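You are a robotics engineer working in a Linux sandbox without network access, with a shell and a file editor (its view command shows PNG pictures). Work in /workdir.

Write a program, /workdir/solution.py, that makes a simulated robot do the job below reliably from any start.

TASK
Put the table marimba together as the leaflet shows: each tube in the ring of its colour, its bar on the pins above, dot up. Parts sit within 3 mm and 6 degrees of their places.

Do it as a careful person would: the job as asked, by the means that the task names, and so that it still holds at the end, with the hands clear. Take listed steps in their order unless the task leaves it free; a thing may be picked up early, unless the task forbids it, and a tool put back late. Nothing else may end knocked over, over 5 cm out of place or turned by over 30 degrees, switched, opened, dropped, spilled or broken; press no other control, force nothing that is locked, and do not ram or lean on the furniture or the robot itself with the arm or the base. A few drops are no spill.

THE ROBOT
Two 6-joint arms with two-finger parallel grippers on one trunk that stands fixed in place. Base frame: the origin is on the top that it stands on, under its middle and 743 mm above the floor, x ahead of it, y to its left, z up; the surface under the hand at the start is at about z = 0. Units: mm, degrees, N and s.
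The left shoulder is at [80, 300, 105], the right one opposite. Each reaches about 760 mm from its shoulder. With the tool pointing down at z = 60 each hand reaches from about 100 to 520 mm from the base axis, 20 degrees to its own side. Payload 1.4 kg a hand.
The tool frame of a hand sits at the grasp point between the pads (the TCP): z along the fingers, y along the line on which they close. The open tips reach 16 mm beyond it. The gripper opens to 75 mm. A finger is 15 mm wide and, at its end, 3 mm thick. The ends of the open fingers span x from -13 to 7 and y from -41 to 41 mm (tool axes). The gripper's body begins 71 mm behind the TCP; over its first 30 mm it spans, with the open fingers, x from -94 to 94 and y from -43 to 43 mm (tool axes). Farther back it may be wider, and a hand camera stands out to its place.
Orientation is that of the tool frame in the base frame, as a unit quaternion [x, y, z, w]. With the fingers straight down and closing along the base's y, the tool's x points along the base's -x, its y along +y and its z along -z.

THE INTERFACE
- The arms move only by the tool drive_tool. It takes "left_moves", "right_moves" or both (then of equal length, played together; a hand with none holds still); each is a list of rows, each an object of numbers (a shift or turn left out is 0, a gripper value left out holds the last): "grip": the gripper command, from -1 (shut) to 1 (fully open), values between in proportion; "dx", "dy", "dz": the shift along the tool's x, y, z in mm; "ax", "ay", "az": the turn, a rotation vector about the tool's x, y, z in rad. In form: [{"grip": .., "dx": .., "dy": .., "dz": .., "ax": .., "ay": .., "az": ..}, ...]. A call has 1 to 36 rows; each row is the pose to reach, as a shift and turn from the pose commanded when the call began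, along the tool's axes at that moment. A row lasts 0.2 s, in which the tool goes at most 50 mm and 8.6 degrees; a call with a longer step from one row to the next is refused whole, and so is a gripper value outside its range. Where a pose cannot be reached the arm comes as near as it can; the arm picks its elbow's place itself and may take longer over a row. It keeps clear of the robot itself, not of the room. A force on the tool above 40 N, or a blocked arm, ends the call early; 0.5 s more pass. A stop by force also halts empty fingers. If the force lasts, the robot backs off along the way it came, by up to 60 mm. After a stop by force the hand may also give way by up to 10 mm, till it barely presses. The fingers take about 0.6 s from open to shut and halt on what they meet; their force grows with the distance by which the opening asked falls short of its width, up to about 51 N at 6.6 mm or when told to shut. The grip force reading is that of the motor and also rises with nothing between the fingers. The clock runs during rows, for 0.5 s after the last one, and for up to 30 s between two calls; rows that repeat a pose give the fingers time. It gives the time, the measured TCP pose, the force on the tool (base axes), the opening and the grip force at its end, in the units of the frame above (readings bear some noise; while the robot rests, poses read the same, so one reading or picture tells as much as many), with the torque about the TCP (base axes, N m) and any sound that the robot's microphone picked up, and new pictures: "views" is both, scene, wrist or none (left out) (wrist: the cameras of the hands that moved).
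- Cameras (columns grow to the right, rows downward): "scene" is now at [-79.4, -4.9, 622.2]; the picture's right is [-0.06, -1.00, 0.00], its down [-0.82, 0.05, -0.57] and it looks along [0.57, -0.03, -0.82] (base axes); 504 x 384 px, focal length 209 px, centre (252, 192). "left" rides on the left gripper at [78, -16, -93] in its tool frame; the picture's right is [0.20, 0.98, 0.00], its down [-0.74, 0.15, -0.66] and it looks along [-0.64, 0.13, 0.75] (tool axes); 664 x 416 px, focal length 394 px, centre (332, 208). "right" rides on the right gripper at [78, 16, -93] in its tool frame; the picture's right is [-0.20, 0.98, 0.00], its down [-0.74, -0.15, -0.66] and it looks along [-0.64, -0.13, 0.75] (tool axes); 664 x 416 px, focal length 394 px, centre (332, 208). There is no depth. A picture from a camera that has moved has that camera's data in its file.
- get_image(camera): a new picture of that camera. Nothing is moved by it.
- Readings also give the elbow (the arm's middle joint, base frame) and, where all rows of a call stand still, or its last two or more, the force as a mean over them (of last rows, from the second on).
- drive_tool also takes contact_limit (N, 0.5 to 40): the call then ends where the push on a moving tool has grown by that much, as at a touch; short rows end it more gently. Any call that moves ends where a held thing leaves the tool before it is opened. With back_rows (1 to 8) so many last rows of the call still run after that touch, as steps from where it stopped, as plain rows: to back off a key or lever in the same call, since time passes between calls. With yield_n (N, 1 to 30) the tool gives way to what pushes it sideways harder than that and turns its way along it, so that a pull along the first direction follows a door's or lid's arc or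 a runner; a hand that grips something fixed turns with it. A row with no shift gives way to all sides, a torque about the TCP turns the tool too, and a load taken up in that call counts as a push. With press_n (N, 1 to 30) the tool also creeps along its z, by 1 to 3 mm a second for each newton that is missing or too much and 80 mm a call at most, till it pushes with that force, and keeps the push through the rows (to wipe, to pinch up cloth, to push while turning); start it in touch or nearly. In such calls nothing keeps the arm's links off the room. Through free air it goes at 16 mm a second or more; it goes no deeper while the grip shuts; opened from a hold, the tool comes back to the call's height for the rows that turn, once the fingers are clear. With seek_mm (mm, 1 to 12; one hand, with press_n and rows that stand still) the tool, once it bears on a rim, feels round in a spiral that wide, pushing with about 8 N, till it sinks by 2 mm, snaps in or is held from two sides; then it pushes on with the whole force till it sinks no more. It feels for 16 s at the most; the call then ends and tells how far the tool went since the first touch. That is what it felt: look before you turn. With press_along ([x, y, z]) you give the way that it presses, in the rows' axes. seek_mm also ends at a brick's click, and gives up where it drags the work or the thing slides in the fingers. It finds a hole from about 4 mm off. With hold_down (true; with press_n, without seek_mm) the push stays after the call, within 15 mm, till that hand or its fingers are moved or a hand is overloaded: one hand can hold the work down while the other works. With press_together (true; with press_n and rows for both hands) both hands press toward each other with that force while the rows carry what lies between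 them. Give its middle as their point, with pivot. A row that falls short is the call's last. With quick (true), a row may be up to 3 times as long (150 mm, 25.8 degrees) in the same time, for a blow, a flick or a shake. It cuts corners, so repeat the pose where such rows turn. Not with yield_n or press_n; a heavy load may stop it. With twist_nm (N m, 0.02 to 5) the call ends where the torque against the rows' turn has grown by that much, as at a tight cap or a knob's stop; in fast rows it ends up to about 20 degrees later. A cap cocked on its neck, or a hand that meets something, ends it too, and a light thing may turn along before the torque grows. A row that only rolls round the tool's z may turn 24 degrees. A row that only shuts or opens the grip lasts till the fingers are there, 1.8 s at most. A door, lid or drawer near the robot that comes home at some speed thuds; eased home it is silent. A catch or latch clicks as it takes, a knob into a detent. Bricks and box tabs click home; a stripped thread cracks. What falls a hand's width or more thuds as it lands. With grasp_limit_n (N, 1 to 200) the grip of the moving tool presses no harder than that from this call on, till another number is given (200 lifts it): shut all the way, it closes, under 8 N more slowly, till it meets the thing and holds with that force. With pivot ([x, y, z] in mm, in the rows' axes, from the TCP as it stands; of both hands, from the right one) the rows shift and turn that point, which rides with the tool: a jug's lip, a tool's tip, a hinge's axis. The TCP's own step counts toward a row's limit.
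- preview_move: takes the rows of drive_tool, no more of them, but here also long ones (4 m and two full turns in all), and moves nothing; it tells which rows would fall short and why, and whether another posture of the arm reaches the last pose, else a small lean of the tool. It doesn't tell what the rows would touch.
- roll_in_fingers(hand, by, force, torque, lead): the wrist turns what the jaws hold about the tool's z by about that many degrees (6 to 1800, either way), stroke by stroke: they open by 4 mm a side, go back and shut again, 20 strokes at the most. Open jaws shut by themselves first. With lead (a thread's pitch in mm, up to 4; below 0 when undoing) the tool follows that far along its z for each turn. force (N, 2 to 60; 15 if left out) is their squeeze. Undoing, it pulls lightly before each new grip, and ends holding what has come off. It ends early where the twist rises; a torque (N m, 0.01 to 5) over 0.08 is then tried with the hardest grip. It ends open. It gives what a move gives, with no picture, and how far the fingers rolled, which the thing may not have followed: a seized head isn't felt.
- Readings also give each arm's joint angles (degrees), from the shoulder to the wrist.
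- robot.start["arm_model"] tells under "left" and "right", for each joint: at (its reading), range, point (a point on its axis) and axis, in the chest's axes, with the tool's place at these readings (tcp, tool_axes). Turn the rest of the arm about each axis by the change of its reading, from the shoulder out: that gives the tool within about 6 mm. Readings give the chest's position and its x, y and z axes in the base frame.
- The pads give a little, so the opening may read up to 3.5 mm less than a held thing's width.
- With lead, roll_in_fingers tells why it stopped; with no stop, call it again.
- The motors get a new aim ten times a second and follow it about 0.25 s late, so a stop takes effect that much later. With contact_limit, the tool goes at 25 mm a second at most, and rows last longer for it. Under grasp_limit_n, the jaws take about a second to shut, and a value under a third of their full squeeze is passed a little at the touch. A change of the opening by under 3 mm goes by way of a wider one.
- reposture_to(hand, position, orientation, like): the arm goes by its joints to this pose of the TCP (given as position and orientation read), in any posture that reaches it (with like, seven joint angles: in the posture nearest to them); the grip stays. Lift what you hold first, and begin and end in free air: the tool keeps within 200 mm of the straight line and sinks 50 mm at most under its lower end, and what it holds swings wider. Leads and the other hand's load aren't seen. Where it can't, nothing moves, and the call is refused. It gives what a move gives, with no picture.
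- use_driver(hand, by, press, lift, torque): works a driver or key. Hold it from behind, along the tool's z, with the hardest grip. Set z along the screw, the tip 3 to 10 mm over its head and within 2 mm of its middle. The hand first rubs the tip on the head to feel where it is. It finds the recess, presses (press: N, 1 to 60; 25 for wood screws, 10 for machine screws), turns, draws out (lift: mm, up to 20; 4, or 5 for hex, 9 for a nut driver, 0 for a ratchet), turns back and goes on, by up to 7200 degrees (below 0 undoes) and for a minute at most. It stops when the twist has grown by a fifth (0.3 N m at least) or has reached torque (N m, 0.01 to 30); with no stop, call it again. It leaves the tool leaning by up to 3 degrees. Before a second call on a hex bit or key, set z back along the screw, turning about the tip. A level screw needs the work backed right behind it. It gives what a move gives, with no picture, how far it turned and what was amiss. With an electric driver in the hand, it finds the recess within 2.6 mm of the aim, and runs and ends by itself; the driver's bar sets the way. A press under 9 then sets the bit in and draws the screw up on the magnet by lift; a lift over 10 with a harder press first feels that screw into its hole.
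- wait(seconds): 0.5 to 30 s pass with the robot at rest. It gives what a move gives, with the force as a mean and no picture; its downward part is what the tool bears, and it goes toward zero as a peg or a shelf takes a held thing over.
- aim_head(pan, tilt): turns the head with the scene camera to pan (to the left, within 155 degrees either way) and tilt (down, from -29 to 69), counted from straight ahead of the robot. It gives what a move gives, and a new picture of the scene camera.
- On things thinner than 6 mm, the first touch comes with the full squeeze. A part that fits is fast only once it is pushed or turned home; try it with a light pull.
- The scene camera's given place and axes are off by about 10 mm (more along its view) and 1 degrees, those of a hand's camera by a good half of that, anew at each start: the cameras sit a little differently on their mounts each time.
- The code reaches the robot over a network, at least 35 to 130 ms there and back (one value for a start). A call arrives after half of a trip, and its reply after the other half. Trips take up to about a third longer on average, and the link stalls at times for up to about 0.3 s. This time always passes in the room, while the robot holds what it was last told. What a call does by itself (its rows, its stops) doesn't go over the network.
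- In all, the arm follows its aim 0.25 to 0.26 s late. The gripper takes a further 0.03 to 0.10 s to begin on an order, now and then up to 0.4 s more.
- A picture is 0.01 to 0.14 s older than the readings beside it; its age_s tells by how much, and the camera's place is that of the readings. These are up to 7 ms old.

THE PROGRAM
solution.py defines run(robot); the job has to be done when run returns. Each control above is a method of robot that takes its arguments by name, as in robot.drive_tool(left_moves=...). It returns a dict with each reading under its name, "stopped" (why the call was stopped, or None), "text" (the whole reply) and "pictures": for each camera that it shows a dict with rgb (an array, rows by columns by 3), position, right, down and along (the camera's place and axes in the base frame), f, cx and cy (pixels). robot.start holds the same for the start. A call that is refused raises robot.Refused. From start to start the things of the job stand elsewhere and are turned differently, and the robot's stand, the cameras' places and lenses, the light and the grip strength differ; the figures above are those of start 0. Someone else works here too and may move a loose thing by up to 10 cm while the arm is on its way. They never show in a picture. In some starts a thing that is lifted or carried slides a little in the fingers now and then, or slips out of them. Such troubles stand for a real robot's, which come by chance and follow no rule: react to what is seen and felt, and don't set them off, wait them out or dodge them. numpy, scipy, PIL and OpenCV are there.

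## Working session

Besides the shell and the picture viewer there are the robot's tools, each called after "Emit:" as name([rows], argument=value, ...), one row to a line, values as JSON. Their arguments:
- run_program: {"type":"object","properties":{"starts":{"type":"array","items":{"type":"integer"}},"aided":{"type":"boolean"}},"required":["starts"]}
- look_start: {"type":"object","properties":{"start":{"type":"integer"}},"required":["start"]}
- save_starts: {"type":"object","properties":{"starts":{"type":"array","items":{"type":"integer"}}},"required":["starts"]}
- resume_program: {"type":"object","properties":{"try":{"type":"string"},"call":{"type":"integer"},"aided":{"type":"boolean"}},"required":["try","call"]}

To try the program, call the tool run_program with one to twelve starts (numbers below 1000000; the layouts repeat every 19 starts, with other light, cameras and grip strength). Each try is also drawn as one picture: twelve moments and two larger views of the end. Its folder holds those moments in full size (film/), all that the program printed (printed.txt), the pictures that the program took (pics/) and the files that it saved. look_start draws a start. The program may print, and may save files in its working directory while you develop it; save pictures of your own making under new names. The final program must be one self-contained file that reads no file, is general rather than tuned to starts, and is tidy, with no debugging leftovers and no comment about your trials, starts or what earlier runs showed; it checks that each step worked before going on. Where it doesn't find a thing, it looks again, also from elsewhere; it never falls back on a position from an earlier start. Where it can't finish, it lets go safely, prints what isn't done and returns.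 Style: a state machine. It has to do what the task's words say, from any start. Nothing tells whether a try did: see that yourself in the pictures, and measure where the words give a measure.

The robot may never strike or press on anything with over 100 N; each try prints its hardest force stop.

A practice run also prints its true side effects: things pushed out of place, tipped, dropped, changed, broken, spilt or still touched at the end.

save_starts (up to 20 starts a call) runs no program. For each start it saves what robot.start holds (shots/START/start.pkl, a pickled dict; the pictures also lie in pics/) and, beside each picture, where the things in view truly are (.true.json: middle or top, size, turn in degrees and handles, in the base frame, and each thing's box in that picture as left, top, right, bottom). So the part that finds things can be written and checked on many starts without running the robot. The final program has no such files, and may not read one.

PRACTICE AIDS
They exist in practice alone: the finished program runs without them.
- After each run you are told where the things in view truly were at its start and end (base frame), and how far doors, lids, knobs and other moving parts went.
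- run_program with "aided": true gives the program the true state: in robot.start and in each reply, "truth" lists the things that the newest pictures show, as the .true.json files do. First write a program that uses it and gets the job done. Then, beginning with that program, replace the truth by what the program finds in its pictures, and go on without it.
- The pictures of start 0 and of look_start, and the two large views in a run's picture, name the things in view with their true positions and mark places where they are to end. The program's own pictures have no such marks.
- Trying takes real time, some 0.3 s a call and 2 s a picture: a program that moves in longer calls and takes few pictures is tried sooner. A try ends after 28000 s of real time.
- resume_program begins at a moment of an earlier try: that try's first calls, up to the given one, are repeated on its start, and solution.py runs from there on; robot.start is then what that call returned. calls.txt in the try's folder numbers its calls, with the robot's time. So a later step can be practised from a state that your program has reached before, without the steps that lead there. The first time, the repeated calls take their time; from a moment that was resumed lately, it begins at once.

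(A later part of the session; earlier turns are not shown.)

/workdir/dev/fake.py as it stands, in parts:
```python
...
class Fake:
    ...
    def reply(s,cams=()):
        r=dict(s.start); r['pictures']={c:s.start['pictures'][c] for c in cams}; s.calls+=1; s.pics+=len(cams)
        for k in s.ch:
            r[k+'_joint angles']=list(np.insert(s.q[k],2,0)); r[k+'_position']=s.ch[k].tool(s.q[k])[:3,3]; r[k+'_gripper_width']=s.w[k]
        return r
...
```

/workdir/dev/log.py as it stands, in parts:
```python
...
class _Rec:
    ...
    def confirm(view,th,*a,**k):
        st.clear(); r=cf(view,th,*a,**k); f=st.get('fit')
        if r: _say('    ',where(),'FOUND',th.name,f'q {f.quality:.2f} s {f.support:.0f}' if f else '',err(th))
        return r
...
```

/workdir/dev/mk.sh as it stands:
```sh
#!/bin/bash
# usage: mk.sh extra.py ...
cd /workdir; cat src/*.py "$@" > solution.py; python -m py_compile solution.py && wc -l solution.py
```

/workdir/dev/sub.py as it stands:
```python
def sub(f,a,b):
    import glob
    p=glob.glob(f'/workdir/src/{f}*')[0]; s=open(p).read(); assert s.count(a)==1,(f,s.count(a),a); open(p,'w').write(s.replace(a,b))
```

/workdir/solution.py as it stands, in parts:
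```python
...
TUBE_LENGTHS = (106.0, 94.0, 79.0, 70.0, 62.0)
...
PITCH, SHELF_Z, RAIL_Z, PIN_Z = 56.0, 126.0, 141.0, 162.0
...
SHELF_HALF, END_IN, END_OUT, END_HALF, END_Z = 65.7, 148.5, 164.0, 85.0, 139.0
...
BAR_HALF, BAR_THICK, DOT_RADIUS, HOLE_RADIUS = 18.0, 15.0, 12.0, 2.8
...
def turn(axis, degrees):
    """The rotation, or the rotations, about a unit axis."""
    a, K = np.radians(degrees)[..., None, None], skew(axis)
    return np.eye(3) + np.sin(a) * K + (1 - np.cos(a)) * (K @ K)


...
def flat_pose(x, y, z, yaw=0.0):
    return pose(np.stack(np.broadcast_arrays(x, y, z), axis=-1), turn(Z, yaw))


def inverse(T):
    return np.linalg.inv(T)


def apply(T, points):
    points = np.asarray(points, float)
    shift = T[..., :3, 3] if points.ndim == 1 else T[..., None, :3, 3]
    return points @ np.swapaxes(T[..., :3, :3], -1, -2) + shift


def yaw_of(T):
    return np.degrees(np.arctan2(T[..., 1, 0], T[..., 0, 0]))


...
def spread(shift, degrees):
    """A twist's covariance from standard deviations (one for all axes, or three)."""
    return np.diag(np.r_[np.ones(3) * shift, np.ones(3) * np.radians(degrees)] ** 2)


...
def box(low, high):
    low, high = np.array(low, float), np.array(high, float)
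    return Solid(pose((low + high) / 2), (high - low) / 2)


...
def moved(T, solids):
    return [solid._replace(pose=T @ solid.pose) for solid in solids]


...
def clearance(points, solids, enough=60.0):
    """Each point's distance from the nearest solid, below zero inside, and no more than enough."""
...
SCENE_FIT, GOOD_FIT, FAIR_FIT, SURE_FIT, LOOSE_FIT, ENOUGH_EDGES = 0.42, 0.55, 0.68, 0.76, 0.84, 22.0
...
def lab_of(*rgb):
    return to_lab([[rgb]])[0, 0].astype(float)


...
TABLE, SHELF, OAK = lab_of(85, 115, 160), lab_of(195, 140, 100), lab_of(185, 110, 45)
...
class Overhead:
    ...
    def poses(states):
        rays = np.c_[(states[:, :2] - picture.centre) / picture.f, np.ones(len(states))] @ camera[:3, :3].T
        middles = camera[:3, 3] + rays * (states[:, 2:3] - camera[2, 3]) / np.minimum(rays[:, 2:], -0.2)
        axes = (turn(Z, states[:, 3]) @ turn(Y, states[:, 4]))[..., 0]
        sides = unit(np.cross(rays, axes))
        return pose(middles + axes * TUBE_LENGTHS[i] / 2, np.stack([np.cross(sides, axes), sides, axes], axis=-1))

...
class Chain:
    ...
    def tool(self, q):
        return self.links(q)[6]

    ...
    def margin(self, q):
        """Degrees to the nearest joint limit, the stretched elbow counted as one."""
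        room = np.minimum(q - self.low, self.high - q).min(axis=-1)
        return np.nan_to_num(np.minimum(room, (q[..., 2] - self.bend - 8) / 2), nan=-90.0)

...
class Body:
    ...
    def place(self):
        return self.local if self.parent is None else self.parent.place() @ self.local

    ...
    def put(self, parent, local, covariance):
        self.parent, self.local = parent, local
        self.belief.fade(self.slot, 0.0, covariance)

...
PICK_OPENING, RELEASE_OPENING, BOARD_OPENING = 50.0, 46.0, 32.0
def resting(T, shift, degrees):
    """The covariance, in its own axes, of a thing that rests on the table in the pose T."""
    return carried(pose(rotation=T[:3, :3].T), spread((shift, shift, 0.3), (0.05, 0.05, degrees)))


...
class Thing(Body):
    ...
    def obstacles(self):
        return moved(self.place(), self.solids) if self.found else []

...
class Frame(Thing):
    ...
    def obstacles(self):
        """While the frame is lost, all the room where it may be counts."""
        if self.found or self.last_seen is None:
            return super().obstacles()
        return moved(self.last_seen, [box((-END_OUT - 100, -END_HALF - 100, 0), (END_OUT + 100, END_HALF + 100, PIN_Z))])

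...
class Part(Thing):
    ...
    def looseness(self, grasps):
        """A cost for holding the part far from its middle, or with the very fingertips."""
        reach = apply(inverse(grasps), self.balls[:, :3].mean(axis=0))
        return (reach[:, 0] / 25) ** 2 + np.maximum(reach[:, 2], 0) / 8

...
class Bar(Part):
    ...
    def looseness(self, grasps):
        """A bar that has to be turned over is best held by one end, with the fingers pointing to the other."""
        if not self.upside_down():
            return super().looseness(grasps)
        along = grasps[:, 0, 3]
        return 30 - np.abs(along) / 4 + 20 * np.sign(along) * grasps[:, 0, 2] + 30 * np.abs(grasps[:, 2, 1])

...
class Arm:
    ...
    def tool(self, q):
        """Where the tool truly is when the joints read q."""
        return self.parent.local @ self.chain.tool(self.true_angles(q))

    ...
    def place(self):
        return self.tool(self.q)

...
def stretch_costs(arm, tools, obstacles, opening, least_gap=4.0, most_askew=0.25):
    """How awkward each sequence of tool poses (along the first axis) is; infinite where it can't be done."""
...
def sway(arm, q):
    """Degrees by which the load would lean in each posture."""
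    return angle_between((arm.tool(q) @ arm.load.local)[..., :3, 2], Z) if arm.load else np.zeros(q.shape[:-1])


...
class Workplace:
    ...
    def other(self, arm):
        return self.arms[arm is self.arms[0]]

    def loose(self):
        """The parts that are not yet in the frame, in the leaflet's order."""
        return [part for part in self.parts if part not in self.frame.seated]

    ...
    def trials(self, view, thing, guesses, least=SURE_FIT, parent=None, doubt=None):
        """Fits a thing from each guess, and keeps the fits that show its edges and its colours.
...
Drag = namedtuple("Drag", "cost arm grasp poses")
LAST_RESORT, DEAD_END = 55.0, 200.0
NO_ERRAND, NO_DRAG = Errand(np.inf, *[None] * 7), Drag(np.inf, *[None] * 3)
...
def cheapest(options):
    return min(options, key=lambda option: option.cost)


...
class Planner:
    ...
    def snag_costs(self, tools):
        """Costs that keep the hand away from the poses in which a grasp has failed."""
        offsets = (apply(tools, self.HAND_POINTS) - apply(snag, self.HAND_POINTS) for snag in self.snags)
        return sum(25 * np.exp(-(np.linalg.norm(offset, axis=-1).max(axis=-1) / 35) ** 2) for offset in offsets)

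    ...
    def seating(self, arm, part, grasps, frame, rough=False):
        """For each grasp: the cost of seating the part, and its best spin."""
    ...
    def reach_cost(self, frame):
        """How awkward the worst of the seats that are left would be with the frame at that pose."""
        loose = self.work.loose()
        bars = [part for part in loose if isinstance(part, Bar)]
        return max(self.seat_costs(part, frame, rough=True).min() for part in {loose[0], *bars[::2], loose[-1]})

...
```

```bash
cd /workdir/dev; cp -r ../src /workdir/dev/src_before_tidy; cat > ed.py <<'EOF'
from sub import sub
sub('20', '''        self.rgb = np.clip((np.asarray(shot["rgb"]) + 8.0) * gains - 8, 0, 263 * gains.min() - 8).round().astype(np.uint8)
''','''        balanced = (np.asarray(shot["rgb"]) + 8.0) * gains - 8
        self.rgb = np.clip(balanced, 0, 263 * gains.min() - 8).round().astype(np.uint8)
''')
sub('37', '''    GRID = np.stack(np.meshgrid(np.arange(-300, 1050, STEP), np.arange(-1000, 1000, STEP), 0, indexing="ij"), -1)[:, :, 0]
''','''    GRID = np.array([[(x, y, 0) for y in range(-100, 100)] for x in range(-30, 105)]) * STEP
''')
sub('47', '''        return moved(self.last_seen, [box((-END_OUT - 100, -END_HALF - 100, 0), (END_OUT + 100, END_HALF + 100, PIN_Z))])
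''','''        x, y = END_OUT + 100, END_HALF + 100
        return moved(self.last_seen, [box((-x, -y, 0), (x, y, PIN_Z))])
''')
sub('47', '''            sides, corner = np.abs(turn(X, float(roll))[1, 1:]), np.abs(turn(X, float(roll))[2, 1:]) @ (BAR_HALF, -BAR_THICK / 2)
''','''            sides, rises = np.abs(turn(X, float(roll))[1:, 1:])
            corner = rises @ (BAR_HALF, -BAR_THICK / 2)
''')
sub('55', '''FOOTPRINT = np.array([(x, y, 12) for x in np.linspace(-END_OUT, END_OUT, 12) for y in np.linspace(-END_HALF, END_HALF, 7)])
''','''FOOTPRINT = np.array([(x * END_OUT, y * END_HALF, 12) for x in np.linspace(-1, 1, 12) for y in np.linspace(-1, 1, 7)])
''')
sub('60', '''                    self.confirm(view, part, self.trials(view, part, guesses))
                elif not self.confirm(view, part, self.trials(view, part, [part.seat], SURE_FIT, self.frame, spread(4, 4))):
''','''                    self.confirm(view, part, self.trials(view, part, guesses))
                    continue
                seated = self.trials(view, part, [part.seat], SURE_FIT, self.frame, spread(4, 4))
                if not self.confirm(view, part, seated):
''')
sub('65', '''        return np.array([self.seating(arm, part, part.grasps, frame, rough)[0] for arm in self.work.arms]) + part.grasp_costs
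''','''        return part.grasp_costs + [self.seating(arm, part, part.grasps, frame, rough)[0] for arm in self.work.arms]
''')
sub('65', '''opening, -1.0, 1.0) + self.snag_costs(at)
            costs += LAST_RESORT + part.looseness(grasps)
''','''opening, -1.0, 1.0)
            costs += LAST_RESORT + part.looseness(grasps) + self.snag_costs(at)
''')
sub('65', '''        neighbours = sorted(set(work.loose()) - {part}, key=lambda other: clearance(points, other.obstacles(), 200.0).min())
''','''        others = [other for other in work.loose() if other is not part]
        neighbours = sorted(others, key=lambda other: clearance(points, other.obstacles(), 200.0).min())
''')
sub('65', '''"""The pose for what the arm holds: the spot if that can be reached, else a free one, else where it came from."""''',
'''"""The pose for what the arm holds: the spot if it is in reach, else a free one, else where it came from."""''')
sub('65', '''                obstacles = [work.obstacles(arm, work.frame, *work.frame.seated) for arm in work.arms]
                holds = np.array([stretch_costs(arm, stretch, solids, BOARD_OPENING) for arm, solids in zip(work.arms, obstacles)])
''','''                holds = np.array([stretch_costs(arm, stretch, obstacles[arm], BOARD_OPENING) for arm in work.arms])
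''')
sub('65', '''        best = NO_DRAG
''','''        obstacles = {arm: work.obstacles(arm, work.frame, *work.frame.seated) for arm in work.arms}
        best = NO_DRAG
''')
sub('65', '''                best = cheapest([best, Drag(cost + 2 * self.reach_cost(poses[n]), work.arms[a], grasps[g], poses[:n + 1])])
''','''                cost += 2 * self.reach_cost(poses[n])
                best = cheapest([best, Drag(cost, work.arms[a], grasps[g], poses[:n + 1])])
''')
sub('65', '''        vias = np.clip(vias, np.minimum(arm.chain.low + 3, ends.min(axis=0)), np.maximum(arm.chain.high - 3, ends.max(axis=0)))
''','''        bounds = np.r_[ends, [arm.chain.low + 3, arm.chain.high - 3]]
        vias = np.clip(vias, bounds.min(axis=0), bounds.max(axis=0))
''')
sub('65', '''        standing = [TUBE_LENGTHS[part.index] for part in self.work.loose() if isinstance(part, Tube) and part is not arm.load]
''','''        standing = [TUBE_LENGTHS[part.index] for part in self.work.loose()
                    if isinstance(part, Tube) and part is not arm.load]
''')
sub('65', '''        q = q[(arm.chain.margin(q) > 3) & (np.abs(arm.chain.tool(q)[:, 2, 3] - height - 130) < 130) & (sway(arm, q) < 22)]
''','''        over = arm.chain.tool(q)[:, 2, 3] - height
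        q = q[(arm.chain.margin(q) > 3) & (over > 0) & (over < 260) & (sway(arm, q) < 22)]
''')
sub('70', '''        frame.put(None, flat_pose(*apply(arm.place() @ inverse(hold), 0 * Z)[:2], 0, yaw_of(poses[-1])), resting(poses[-1], 12, 5))
''','''        x, y, _ = apply(arm.place() @ inverse(hold), 0 * Z)
        frame.put(None, flat_pose(x, y, 0, yaw_of(poses[-1])), resting(poses[-1], 12, 5))
''')
sub('70', '''            for n in range(4):
                view''','''            for _ in range(4):
                view''')
sub('30', '''TABLE, SHELF, OAK = lab_of(85, 115, 160), lab_of(195, 140, 100), lab_of(185, 110, 45)
ROSEWOOD, FELT, BAMBOO = lab_of(150, 80, 50), lab_of(70, 68, 72), lab_of(165, 145, 95)
''','''TABLE, SHELF, OAK, ROSEWOOD = lab_of(85, 115, 160), lab_of(195, 140, 100), lab_of(185, 110, 45), lab_of(150, 80, 50)
''')
sub('50', '''        self.force = np.array(reply[self.side + "_contact_force"])
''','')
EOF
python ed.py && ./mk.sh && python unused.py; cd ..; awk 'length>120{print FILENAME":"FNR": "$0}' src/*.py; grep -n "\.force" dev/log.py; cat dev/log.py; python -m pyflakes solution.py 2>&1 | head
```

```text
2482 solution.py
arg shows_its_colour picture 1063
arg shows_its_colour T 1063
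arg opening approach 1160


import pickle as _pk, time as _tm, traceback as _tb
class _Rec:
    def __init__(s, robot):
        s.r=robot; s.start=robot.start; s.Refused=robot.Refused; s.log=[]; s.truth={t['name']:t for t in robot.start.get('truth',[])}; s.t=0; s.fresh=set()
    def __getattr__(s,name):
        def call(**kw):
            try: r=getattr(s.r,name)(**kw)
            except s.r.Refused as e:
                s.log.append((name,kw,str(e))); raise
            s.log.append((name,kw,{**r,'pictures':{c:{k:v for k,v in p.items() if k!='rgb'} for c,p in r['pictures'].items()}}))
            if r['pictures']:
                s.truth.update({t['name']:t for t in r.get('truth',[])}); s.fresh={t['name'] for t in r.get('truth',[])}
            s.t=r.get('time',s.t); s.last=r
            return r
        return call
def _tname(th): return 'marimba frame' if isinstance(th,Frame) else COLOURS[th.index]+('-collared tube' if isinstance(th,Tube) else '-dotted bar')
_LINES=[]
_print=print
def _say(*a): _LINES.append(' '.join(map(str,a)))
def _instrument(job,rec):
    def where(): return f'[{len(rec.log)} {rec.t:.0f}s]'
    def wrapstate(name):
        f=getattr(Job,name)
        def g():
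            t=_tm.process_time(); _say(where(),name, *(describe() if name in('fetch',) else ()))
            try: return f(job)
            finally:
                if _tm.process_time()-t>15: _say(f'      cpu {_tm.process_time()-t:.0f}')
        g.__name__=name; setattr(job,name,g)
    def describe():
        e=job.errand; return (e.part.name,e.arm.side,f'cost {e.cost:.1f} pitch {angle_between(e.grasp[:3,2],-Z):.0f}', 'seat' if e.spot is None else f'spot {e.spot[:2,3].round()}')
    for n in 'wake survey calibrate search choose drag_frame fetch set_down seat verify inspect recover turn_over'.split():
        if hasattr(Job,n): wrapstate(n)
    w=job.work; tr=w.track; cf=w.confirm
    def err(th):
        t=rec.truth.get(_tname(th))
        if not t: return ''
        c=apply(th.place(),(0,0,81 if th is w.frame else -(TUBE_LENGTHS[th.index] if isinstance(th,Tube) else 15)/2)); d=c-t['centre']
        y='' if isinstance(th,Tube) else f" yaw {wrap(yaw_of(th.place())-t['yaw']-(0 if th is w.frame else 90),180):.1f}"
        return f"err {d.round(1)}{y}"
    learn=w.belief.learn; st={}
    def l2(cam,th,fit): st['fit']=fit; return learn(cam,th,fit)
    w.belief.learn=l2
    def track(view,th,*a,**k):
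        st.clear(); r=tr(view,th,*a,**k); f=st.get('fit')
        if r is not None or th is w.frame: _say('    ',where(),'track',th.name,r,f'q {f.quality:.2f} s {f.support:.0f}' if f else '',err(th))
        return r
    def confirm(view,th,*a,**k):
        st.clear(); r=cf(view,th,*a,**k); f=st.get('fit')
        if r: _say('    ',where(),'FOUND',th.name,f'q {f.quality:.2f} s {f.support:.0f}' if f else '',err(th))
        return r
    tl=w.track_load
    def track_load(view,part):
        b=part.local; r=tl(view,part); d=np.linalg.norm(apply(part.local,(0,0,-7))-apply(b,(0,0,-7))); a=angle_between(part.local[:3,2],b[:3,2])
        if d>3 or a>3 or not r: _say('!!',where(),f'SLID {part.name} {d:.1f} mm {a:.1f} deg',r); _print(f'slid {part.name} {d:.0f}mm {a:.0f}deg',r)
        return r
    w.track=track; w.confirm=confirm; w.track_load=track_load
    g=globals()
    def p(*a):
        _say('!!',where(),*a)
        if 'is in place' not in a[0]: _print(where(),' '.join(a).replace('; the commanded pose is now the measured one','').replace('the held thing left the tool','DROP')[:130])
    g['print']=p
def run(robot):
    rec=_Rec(robot); job=Job(rec); _instrument(job,rec)
    try: job.run()
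    except Exception:
        _say(_tb.format_exc()); _print(_tb.format_exc()[-900:])
    finally:
        open('trace.txt','w').write('\n'.join(_LINES)+'\n'); _pk.dump((robot.start,rec.log),open('log.pkl','wb'))
python3.13: No module named pyflakes
```

```bash
cd /workdir; cat src/50_arm.py; sed -n 1,30p src/10_geometry.py
```

```text
class Trouble(Exception):
    """A step that did not work out."""


def miss(T, goal, points):
    return np.linalg.norm((apply(T, points) - apply(goal, points)) * (1, 1, 0.5), axis=-1).max()


class Arm:
    """Drives one arm by joint postures and keeps what is known about its errors."""

    MOUNT_AXES = np.array([[0.2026, -0.7384, -0.6432], [0.9792, 0.1529, 0.1329], [0.0, -0.6568, 0.7540]])
    MOUNT_SPREAD = spread((3.6, 3.6, 6.3), 0.3)
    PARKED = np.array([-25.0, -30.0, 95.0, 75.0, 90.0, 0.0])
    OFFSETS, SAG, PLAY = np.array([1.0, 1.0, 1.0, 2.5, 2.5, 3.5]), np.array([0, 0.4, 0.5, 0.5, 0.3, 0]), 0.13

    def __init__(self, robot, side, belief):
        self.robot, self.side, self.belief = robot, side, belief
        self.chain = Chain(robot.start, side)
        self.parent = Body(belief, covariance=carried(pose(self.chain.foot), spread((7, 7, 2), (0.5, 0.5, 0.01))))
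        self.errors = np.zeros((3, 6))
        belief.enrol(self, np.diag(np.r_[self.OFFSETS, self.SAG, np.full(6, self.PLAY)] ** 2))
        s = self.chain.sign
        axes = Rotation.from_matrix(self.MOUNT_AXES * np.outer((1, s, 1), (s, 1, 1))).as_matrix()
        self.camera = Body(belief, self, pose((77.5, -16 * s, -93), axes), self.MOUNT_SPREAD)
        self.gains = white_balance(robot.start["pictures"][side], NEAR_TABLE_TINT)
        self.q = self.chain.posture(robot.start, side)
        self.aim, self.load, self.ways, self.sighted = self.q.copy(), None, [], False
        self.read(robot.start)

    def levers(self, q):
        """The arm of the hand's weight about each joint, in units of 400 mm."""
        links = self.chain.links(q)
        centre = apply(links[6], (-20, 0, -100))
        return np.stack([(np.cross(Z, centre - T[..., :3, 3]) * (T[..., :3, :3] @ axis)).sum(axis=-1) / 400
                         for T, axis in zip(links, self.chain.axes)], axis=-1)

    def true_angles(self, q):
        return q + self.errors[0] + self.errors[1] * self.levers(q) + self.errors[2]

    def tool(self, q):
        """Where the tool truly is when the joints read q."""
        return self.parent.local @ self.chain.tool(self.true_angles(q))

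    def solve(self, T):
        """The joint readings at which the tool truly is at T."""
        angles = self.chain.solve(inverse(self.parent.local) @ T)
        return 2 * angles - self.true_angles(angles - self.errors[0]) - self.errors[0]

    def place(self):
        return self.tool(self.q)

    def sensitivity(self):
        J = adjoint(self.parent.local) @ self.chain.jacobian(self.true_angles(self.q))
        return np.hstack([J, J * self.levers(self.q), J])

    def correct(self, change):
        self.errors += change.reshape(3, 6)

    def travel_to(self, q):
        """The gears' play is forgotten as the joints move on."""
        keep = np.exp(-np.linalg.norm(q - self.q) / 30 - 0.02)
        self.errors[2] *= keep
        self.belief.fade(slice(self.slot.stop - 6, self.slot.stop), keep, (1 - keep ** 2) * self.PLAY ** 2 * np.eye(6))
        self.q = q

    def read(self, reply):
        self.travel_to(self.chain.posture(reply, self.side))
        self.opening = reply[self.side + "_gripper_width"]
        self.shot = reply["pictures"].get(self.side)

    def friction(self, q):
        """Degrees by which each joint stops short of its aim."""
        return np.array([0.23, 0.1, 0.25, 0.35, 0.33, 0.38]) + np.abs(self.levers(q)) * [0, 0.5, 0.25, 0.3, 0, 0]

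    def paced(self, postures, pace):
        """Rows' postures along a path, easing in and out."""
        path = densified(postures, 2.0)
        tools = self.chain.tool(path)
        steps = inverse(tools[:-1]) @ tools[1:]
        effort = np.max([np.linalg.norm(steps[:, :3, 3], axis=1) / 33,
                         np.degrees(Rotation.from_matrix(steps[:, :3, :3]).magnitude()) / 5.6,
                         np.abs(np.diff(path, axis=0)).max(axis=1) / 6], axis=0) / pace
        done = np.r_[0, np.cumsum(effort + 1e-9)]
        n = int(np.ceil(done[-1])) + 2
        speeds = np.minimum(np.minimum(np.arange(1, n + 1), np.arange(n, 0, -1)) / 2.5, 1)
        speeds = np.r_[speeds[:n // 2], np.ones(int(np.ceil(max(done[-1] - speeds.sum(), 0)))), speeds[n // 2:]]
        marks = np.cumsum(speeds) / speeds.sum() * done[-1]
        return np.stack([np.interp(marks, done, path[:, j]) for j in range(6)], axis=1)

    def drive(self, postures, opening=None, look=False, pace=1.0, touching=False, **options):
        """Moves through the postures as far as they exist, leading each joint by its friction."""
        postures = list(itertools.takewhile(lambda q: np.isfinite(q).all(), postures)) or [self.q]
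        lead = np.clip(self.aim - self.q, -self.friction(self.q), self.friction(self.q))
        start = self.aim - lead
        goals = self.paced([start, *postures], pace)
        aims = []
        for goal, step, friction in zip(goals, np.diff(np.vstack([start, goals]), axis=0), self.friction(goals)):
            lead = np.clip(lead + step * friction / 0.12, -friction, friction)
            aims.append(goal + lead)
        aims.append(aims[-1])
        for k in range(0, len(aims), 36):
            self.send(aims[k:k + 36], opening, look and k + 36 >= len(aims), **options)
        if not touching:
            self.aim = self.aim + (0.9 if np.abs(self.q - start).max() > 8 else 0.6) * (self.q - goals[-1])

    def send(self, aims, opening=None, look=False, **options):
        """One call of the robot, whose rows count from the pose last commanded."""
        rows = []
        for step in inverse(self.chain.tool(self.aim)) @ self.chain.tool(np.array(aims)):
            values = np.r_[step[:3, 3], Rotation.from_matrix(step[:3, :3]).as_rotvec()]
            rows.append(dict(zip(("dx", "dy", "dz", "ax", "ay", "az"), values.tolist())))
            if opening is not None:
                rows[-1]["grip"] = float(np.clip(opening / 37.5 - 1, -1, 1))
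        reply = self.robot.drive_tool(**{self.side + "_moves": rows}, views="wrist" if look else "none", **options)
        self.read(reply)
        self.aim = self.q.copy() if reply["stopped"] else np.array(aims[-1])
        if reply["stopped"] and "contact_limit" not in options:
            raise Trouble(f"the {self.side} arm was stopped: {reply['stopped']}")

    def retrace(self):
        """Goes back along the last of its ways."""
        way = densified(self.ways.pop(), 2.5)
        self.drive(way[np.abs(way - self.q).max(axis=1).argmin()::-1])

    def line_to(self, T, **options):
        """Moves the tool straight to a pose."""
        start = self.place()
        twist = to_twist(inverse(start) @ T)
        postures = self.solve(np.array([start @ from_twist(twist * t) for t in (0.25, 0.5, 0.75, 1.0)]))
        if self.chain.margin(postures[-1]) < -1.5 or np.isnan(postures).any():
            raise Trouble("a pose is out of reach")
        self.drive(np.clip(postures, self.chain.low + 0.5, self.chain.high - 0.5), **options)

    def settle(self, T, points, tolerance, tries=4):
        """Moves to a pose, and again until the points (tool axes) are there; heights count half."""
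        for _ in range(tries):
            self.line_to(T)
            if miss(self.place(), T, points) < tolerance:
                break

    def holds(self):
        return self.load is not None and 6 < self.opening < self.load.width + 8

    def parked(self):
        return np.allclose(self.q, self.PARKED, atol=3)

    def set_opening(self, opening, squeeze=200):
        self.send([self.aim] * 5, opening, grasp_limit_n=squeeze)

    def picture(self):
        """What the hand's camera shows now, blind where the fingers are."""
        if self.shot is None:
            self.shot = self.robot.get_image(camera=self.side)["pictures"][self.side]
        picture = Picture(self.shot, self.gains)
        return picture.but(picture.covered(inverse(self.camera.local), hand_hulls(self.opening)))

    def outlook(self):
        """A picture that is blind wherever the hand and its load are in the way."""
        picture = Picture(self.robot.start["pictures"][self.side])
        held = moved(self.load.local, self.load.solids) if self.load else []
        hulls = hand_hulls(self.opening if self.load else 75) + [corners(solid) for solid in held]
        return picture.but(picture.covered(inverse(self.camera.local), hulls, 14))

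    def fit_fingers(self):
        """Learns how the camera sits on the hand from the outline of the open fingers, if they show well."""
        T, _, covariance = self.belief.expect(self.camera, self)
        model, picture = finger_edges(self.opening), self.picture()
        picture.blind[:] = 0
        unlike = np.linalg.norm(picture.lab - FINGER_GREY * LAB_WEIGHTS, axis=2)
        fits = []
        for contrast in (2 * np.clip(unlike, 6, 18), 3.5 * np.clip(unlike, 3, 10), picture.lab[..., 0]):
            first = picture.but(lab=contrast[..., None] * X).search(model, T, 2 * covariance, 300)
            fits.append(picture.refine(lambda eye: model._replace(step=0 * model.step), first, T, covariance))
        fit = max(fits, key=lambda fit: fit.quality)
        self.sighted = fit.quality > 0.8
        if self.sighted:
            self.belief.learn(self.camera, self, fit)
"""Puts the table marimba together: five tubes into their rings, then five bars onto their pins.

The arms' readings are off by degrees, so each step is steered by the hand's own camera: models of
the frame, the parts and the fingers are fitted to the edges in its pictures. Units: mm, degrees, N.
"""
import copy
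import itertools
from collections import namedtuple

import cv2
import numpy as np
from scipy.linalg import block_diag
from scipy.spatial.transform import Rotation

X, Y, Z = np.eye(3)

# The leaflet's order, from the frame's red end to its blue end.
COLOURS = ("red", "orange", "yellow", "green", "blue")
TUBE_LENGTHS = (106.0, 94.0, 79.0, 70.0, 62.0)
BAR_LENGTHS = (190.0, 179.0, 168.0, 157.0, 146.0)

# The frame: origin on the table under its middle, x from the red end to the blue end.
PITCH, SHELF_Z, RAIL_Z, PIN_Z = 56.0, 126.0, 141.0, 162.0
RING_OUT, RING_IN, PIN_RADIUS, RAIL_HALF = 22.35, 16.4, 2.0, 5.3
SHELF_HALF, END_IN, END_OUT, END_HALF, END_Z = 65.7, 148.5, 164.0, 85.0, 139.0
NODE = 0.276

# A tube: origin in the middle of its top, z up. A bar: origin in its dot, x along it, z up.
COLLAR_RADIUS, COLLAR_HEIGHT, COLLAR_RISE, TUBE_RADIUS, BORE_RADIUS = 18.0, 13.5, 12.2, 15.0, 11.7
FOOT_RADIUS = 12.5
```

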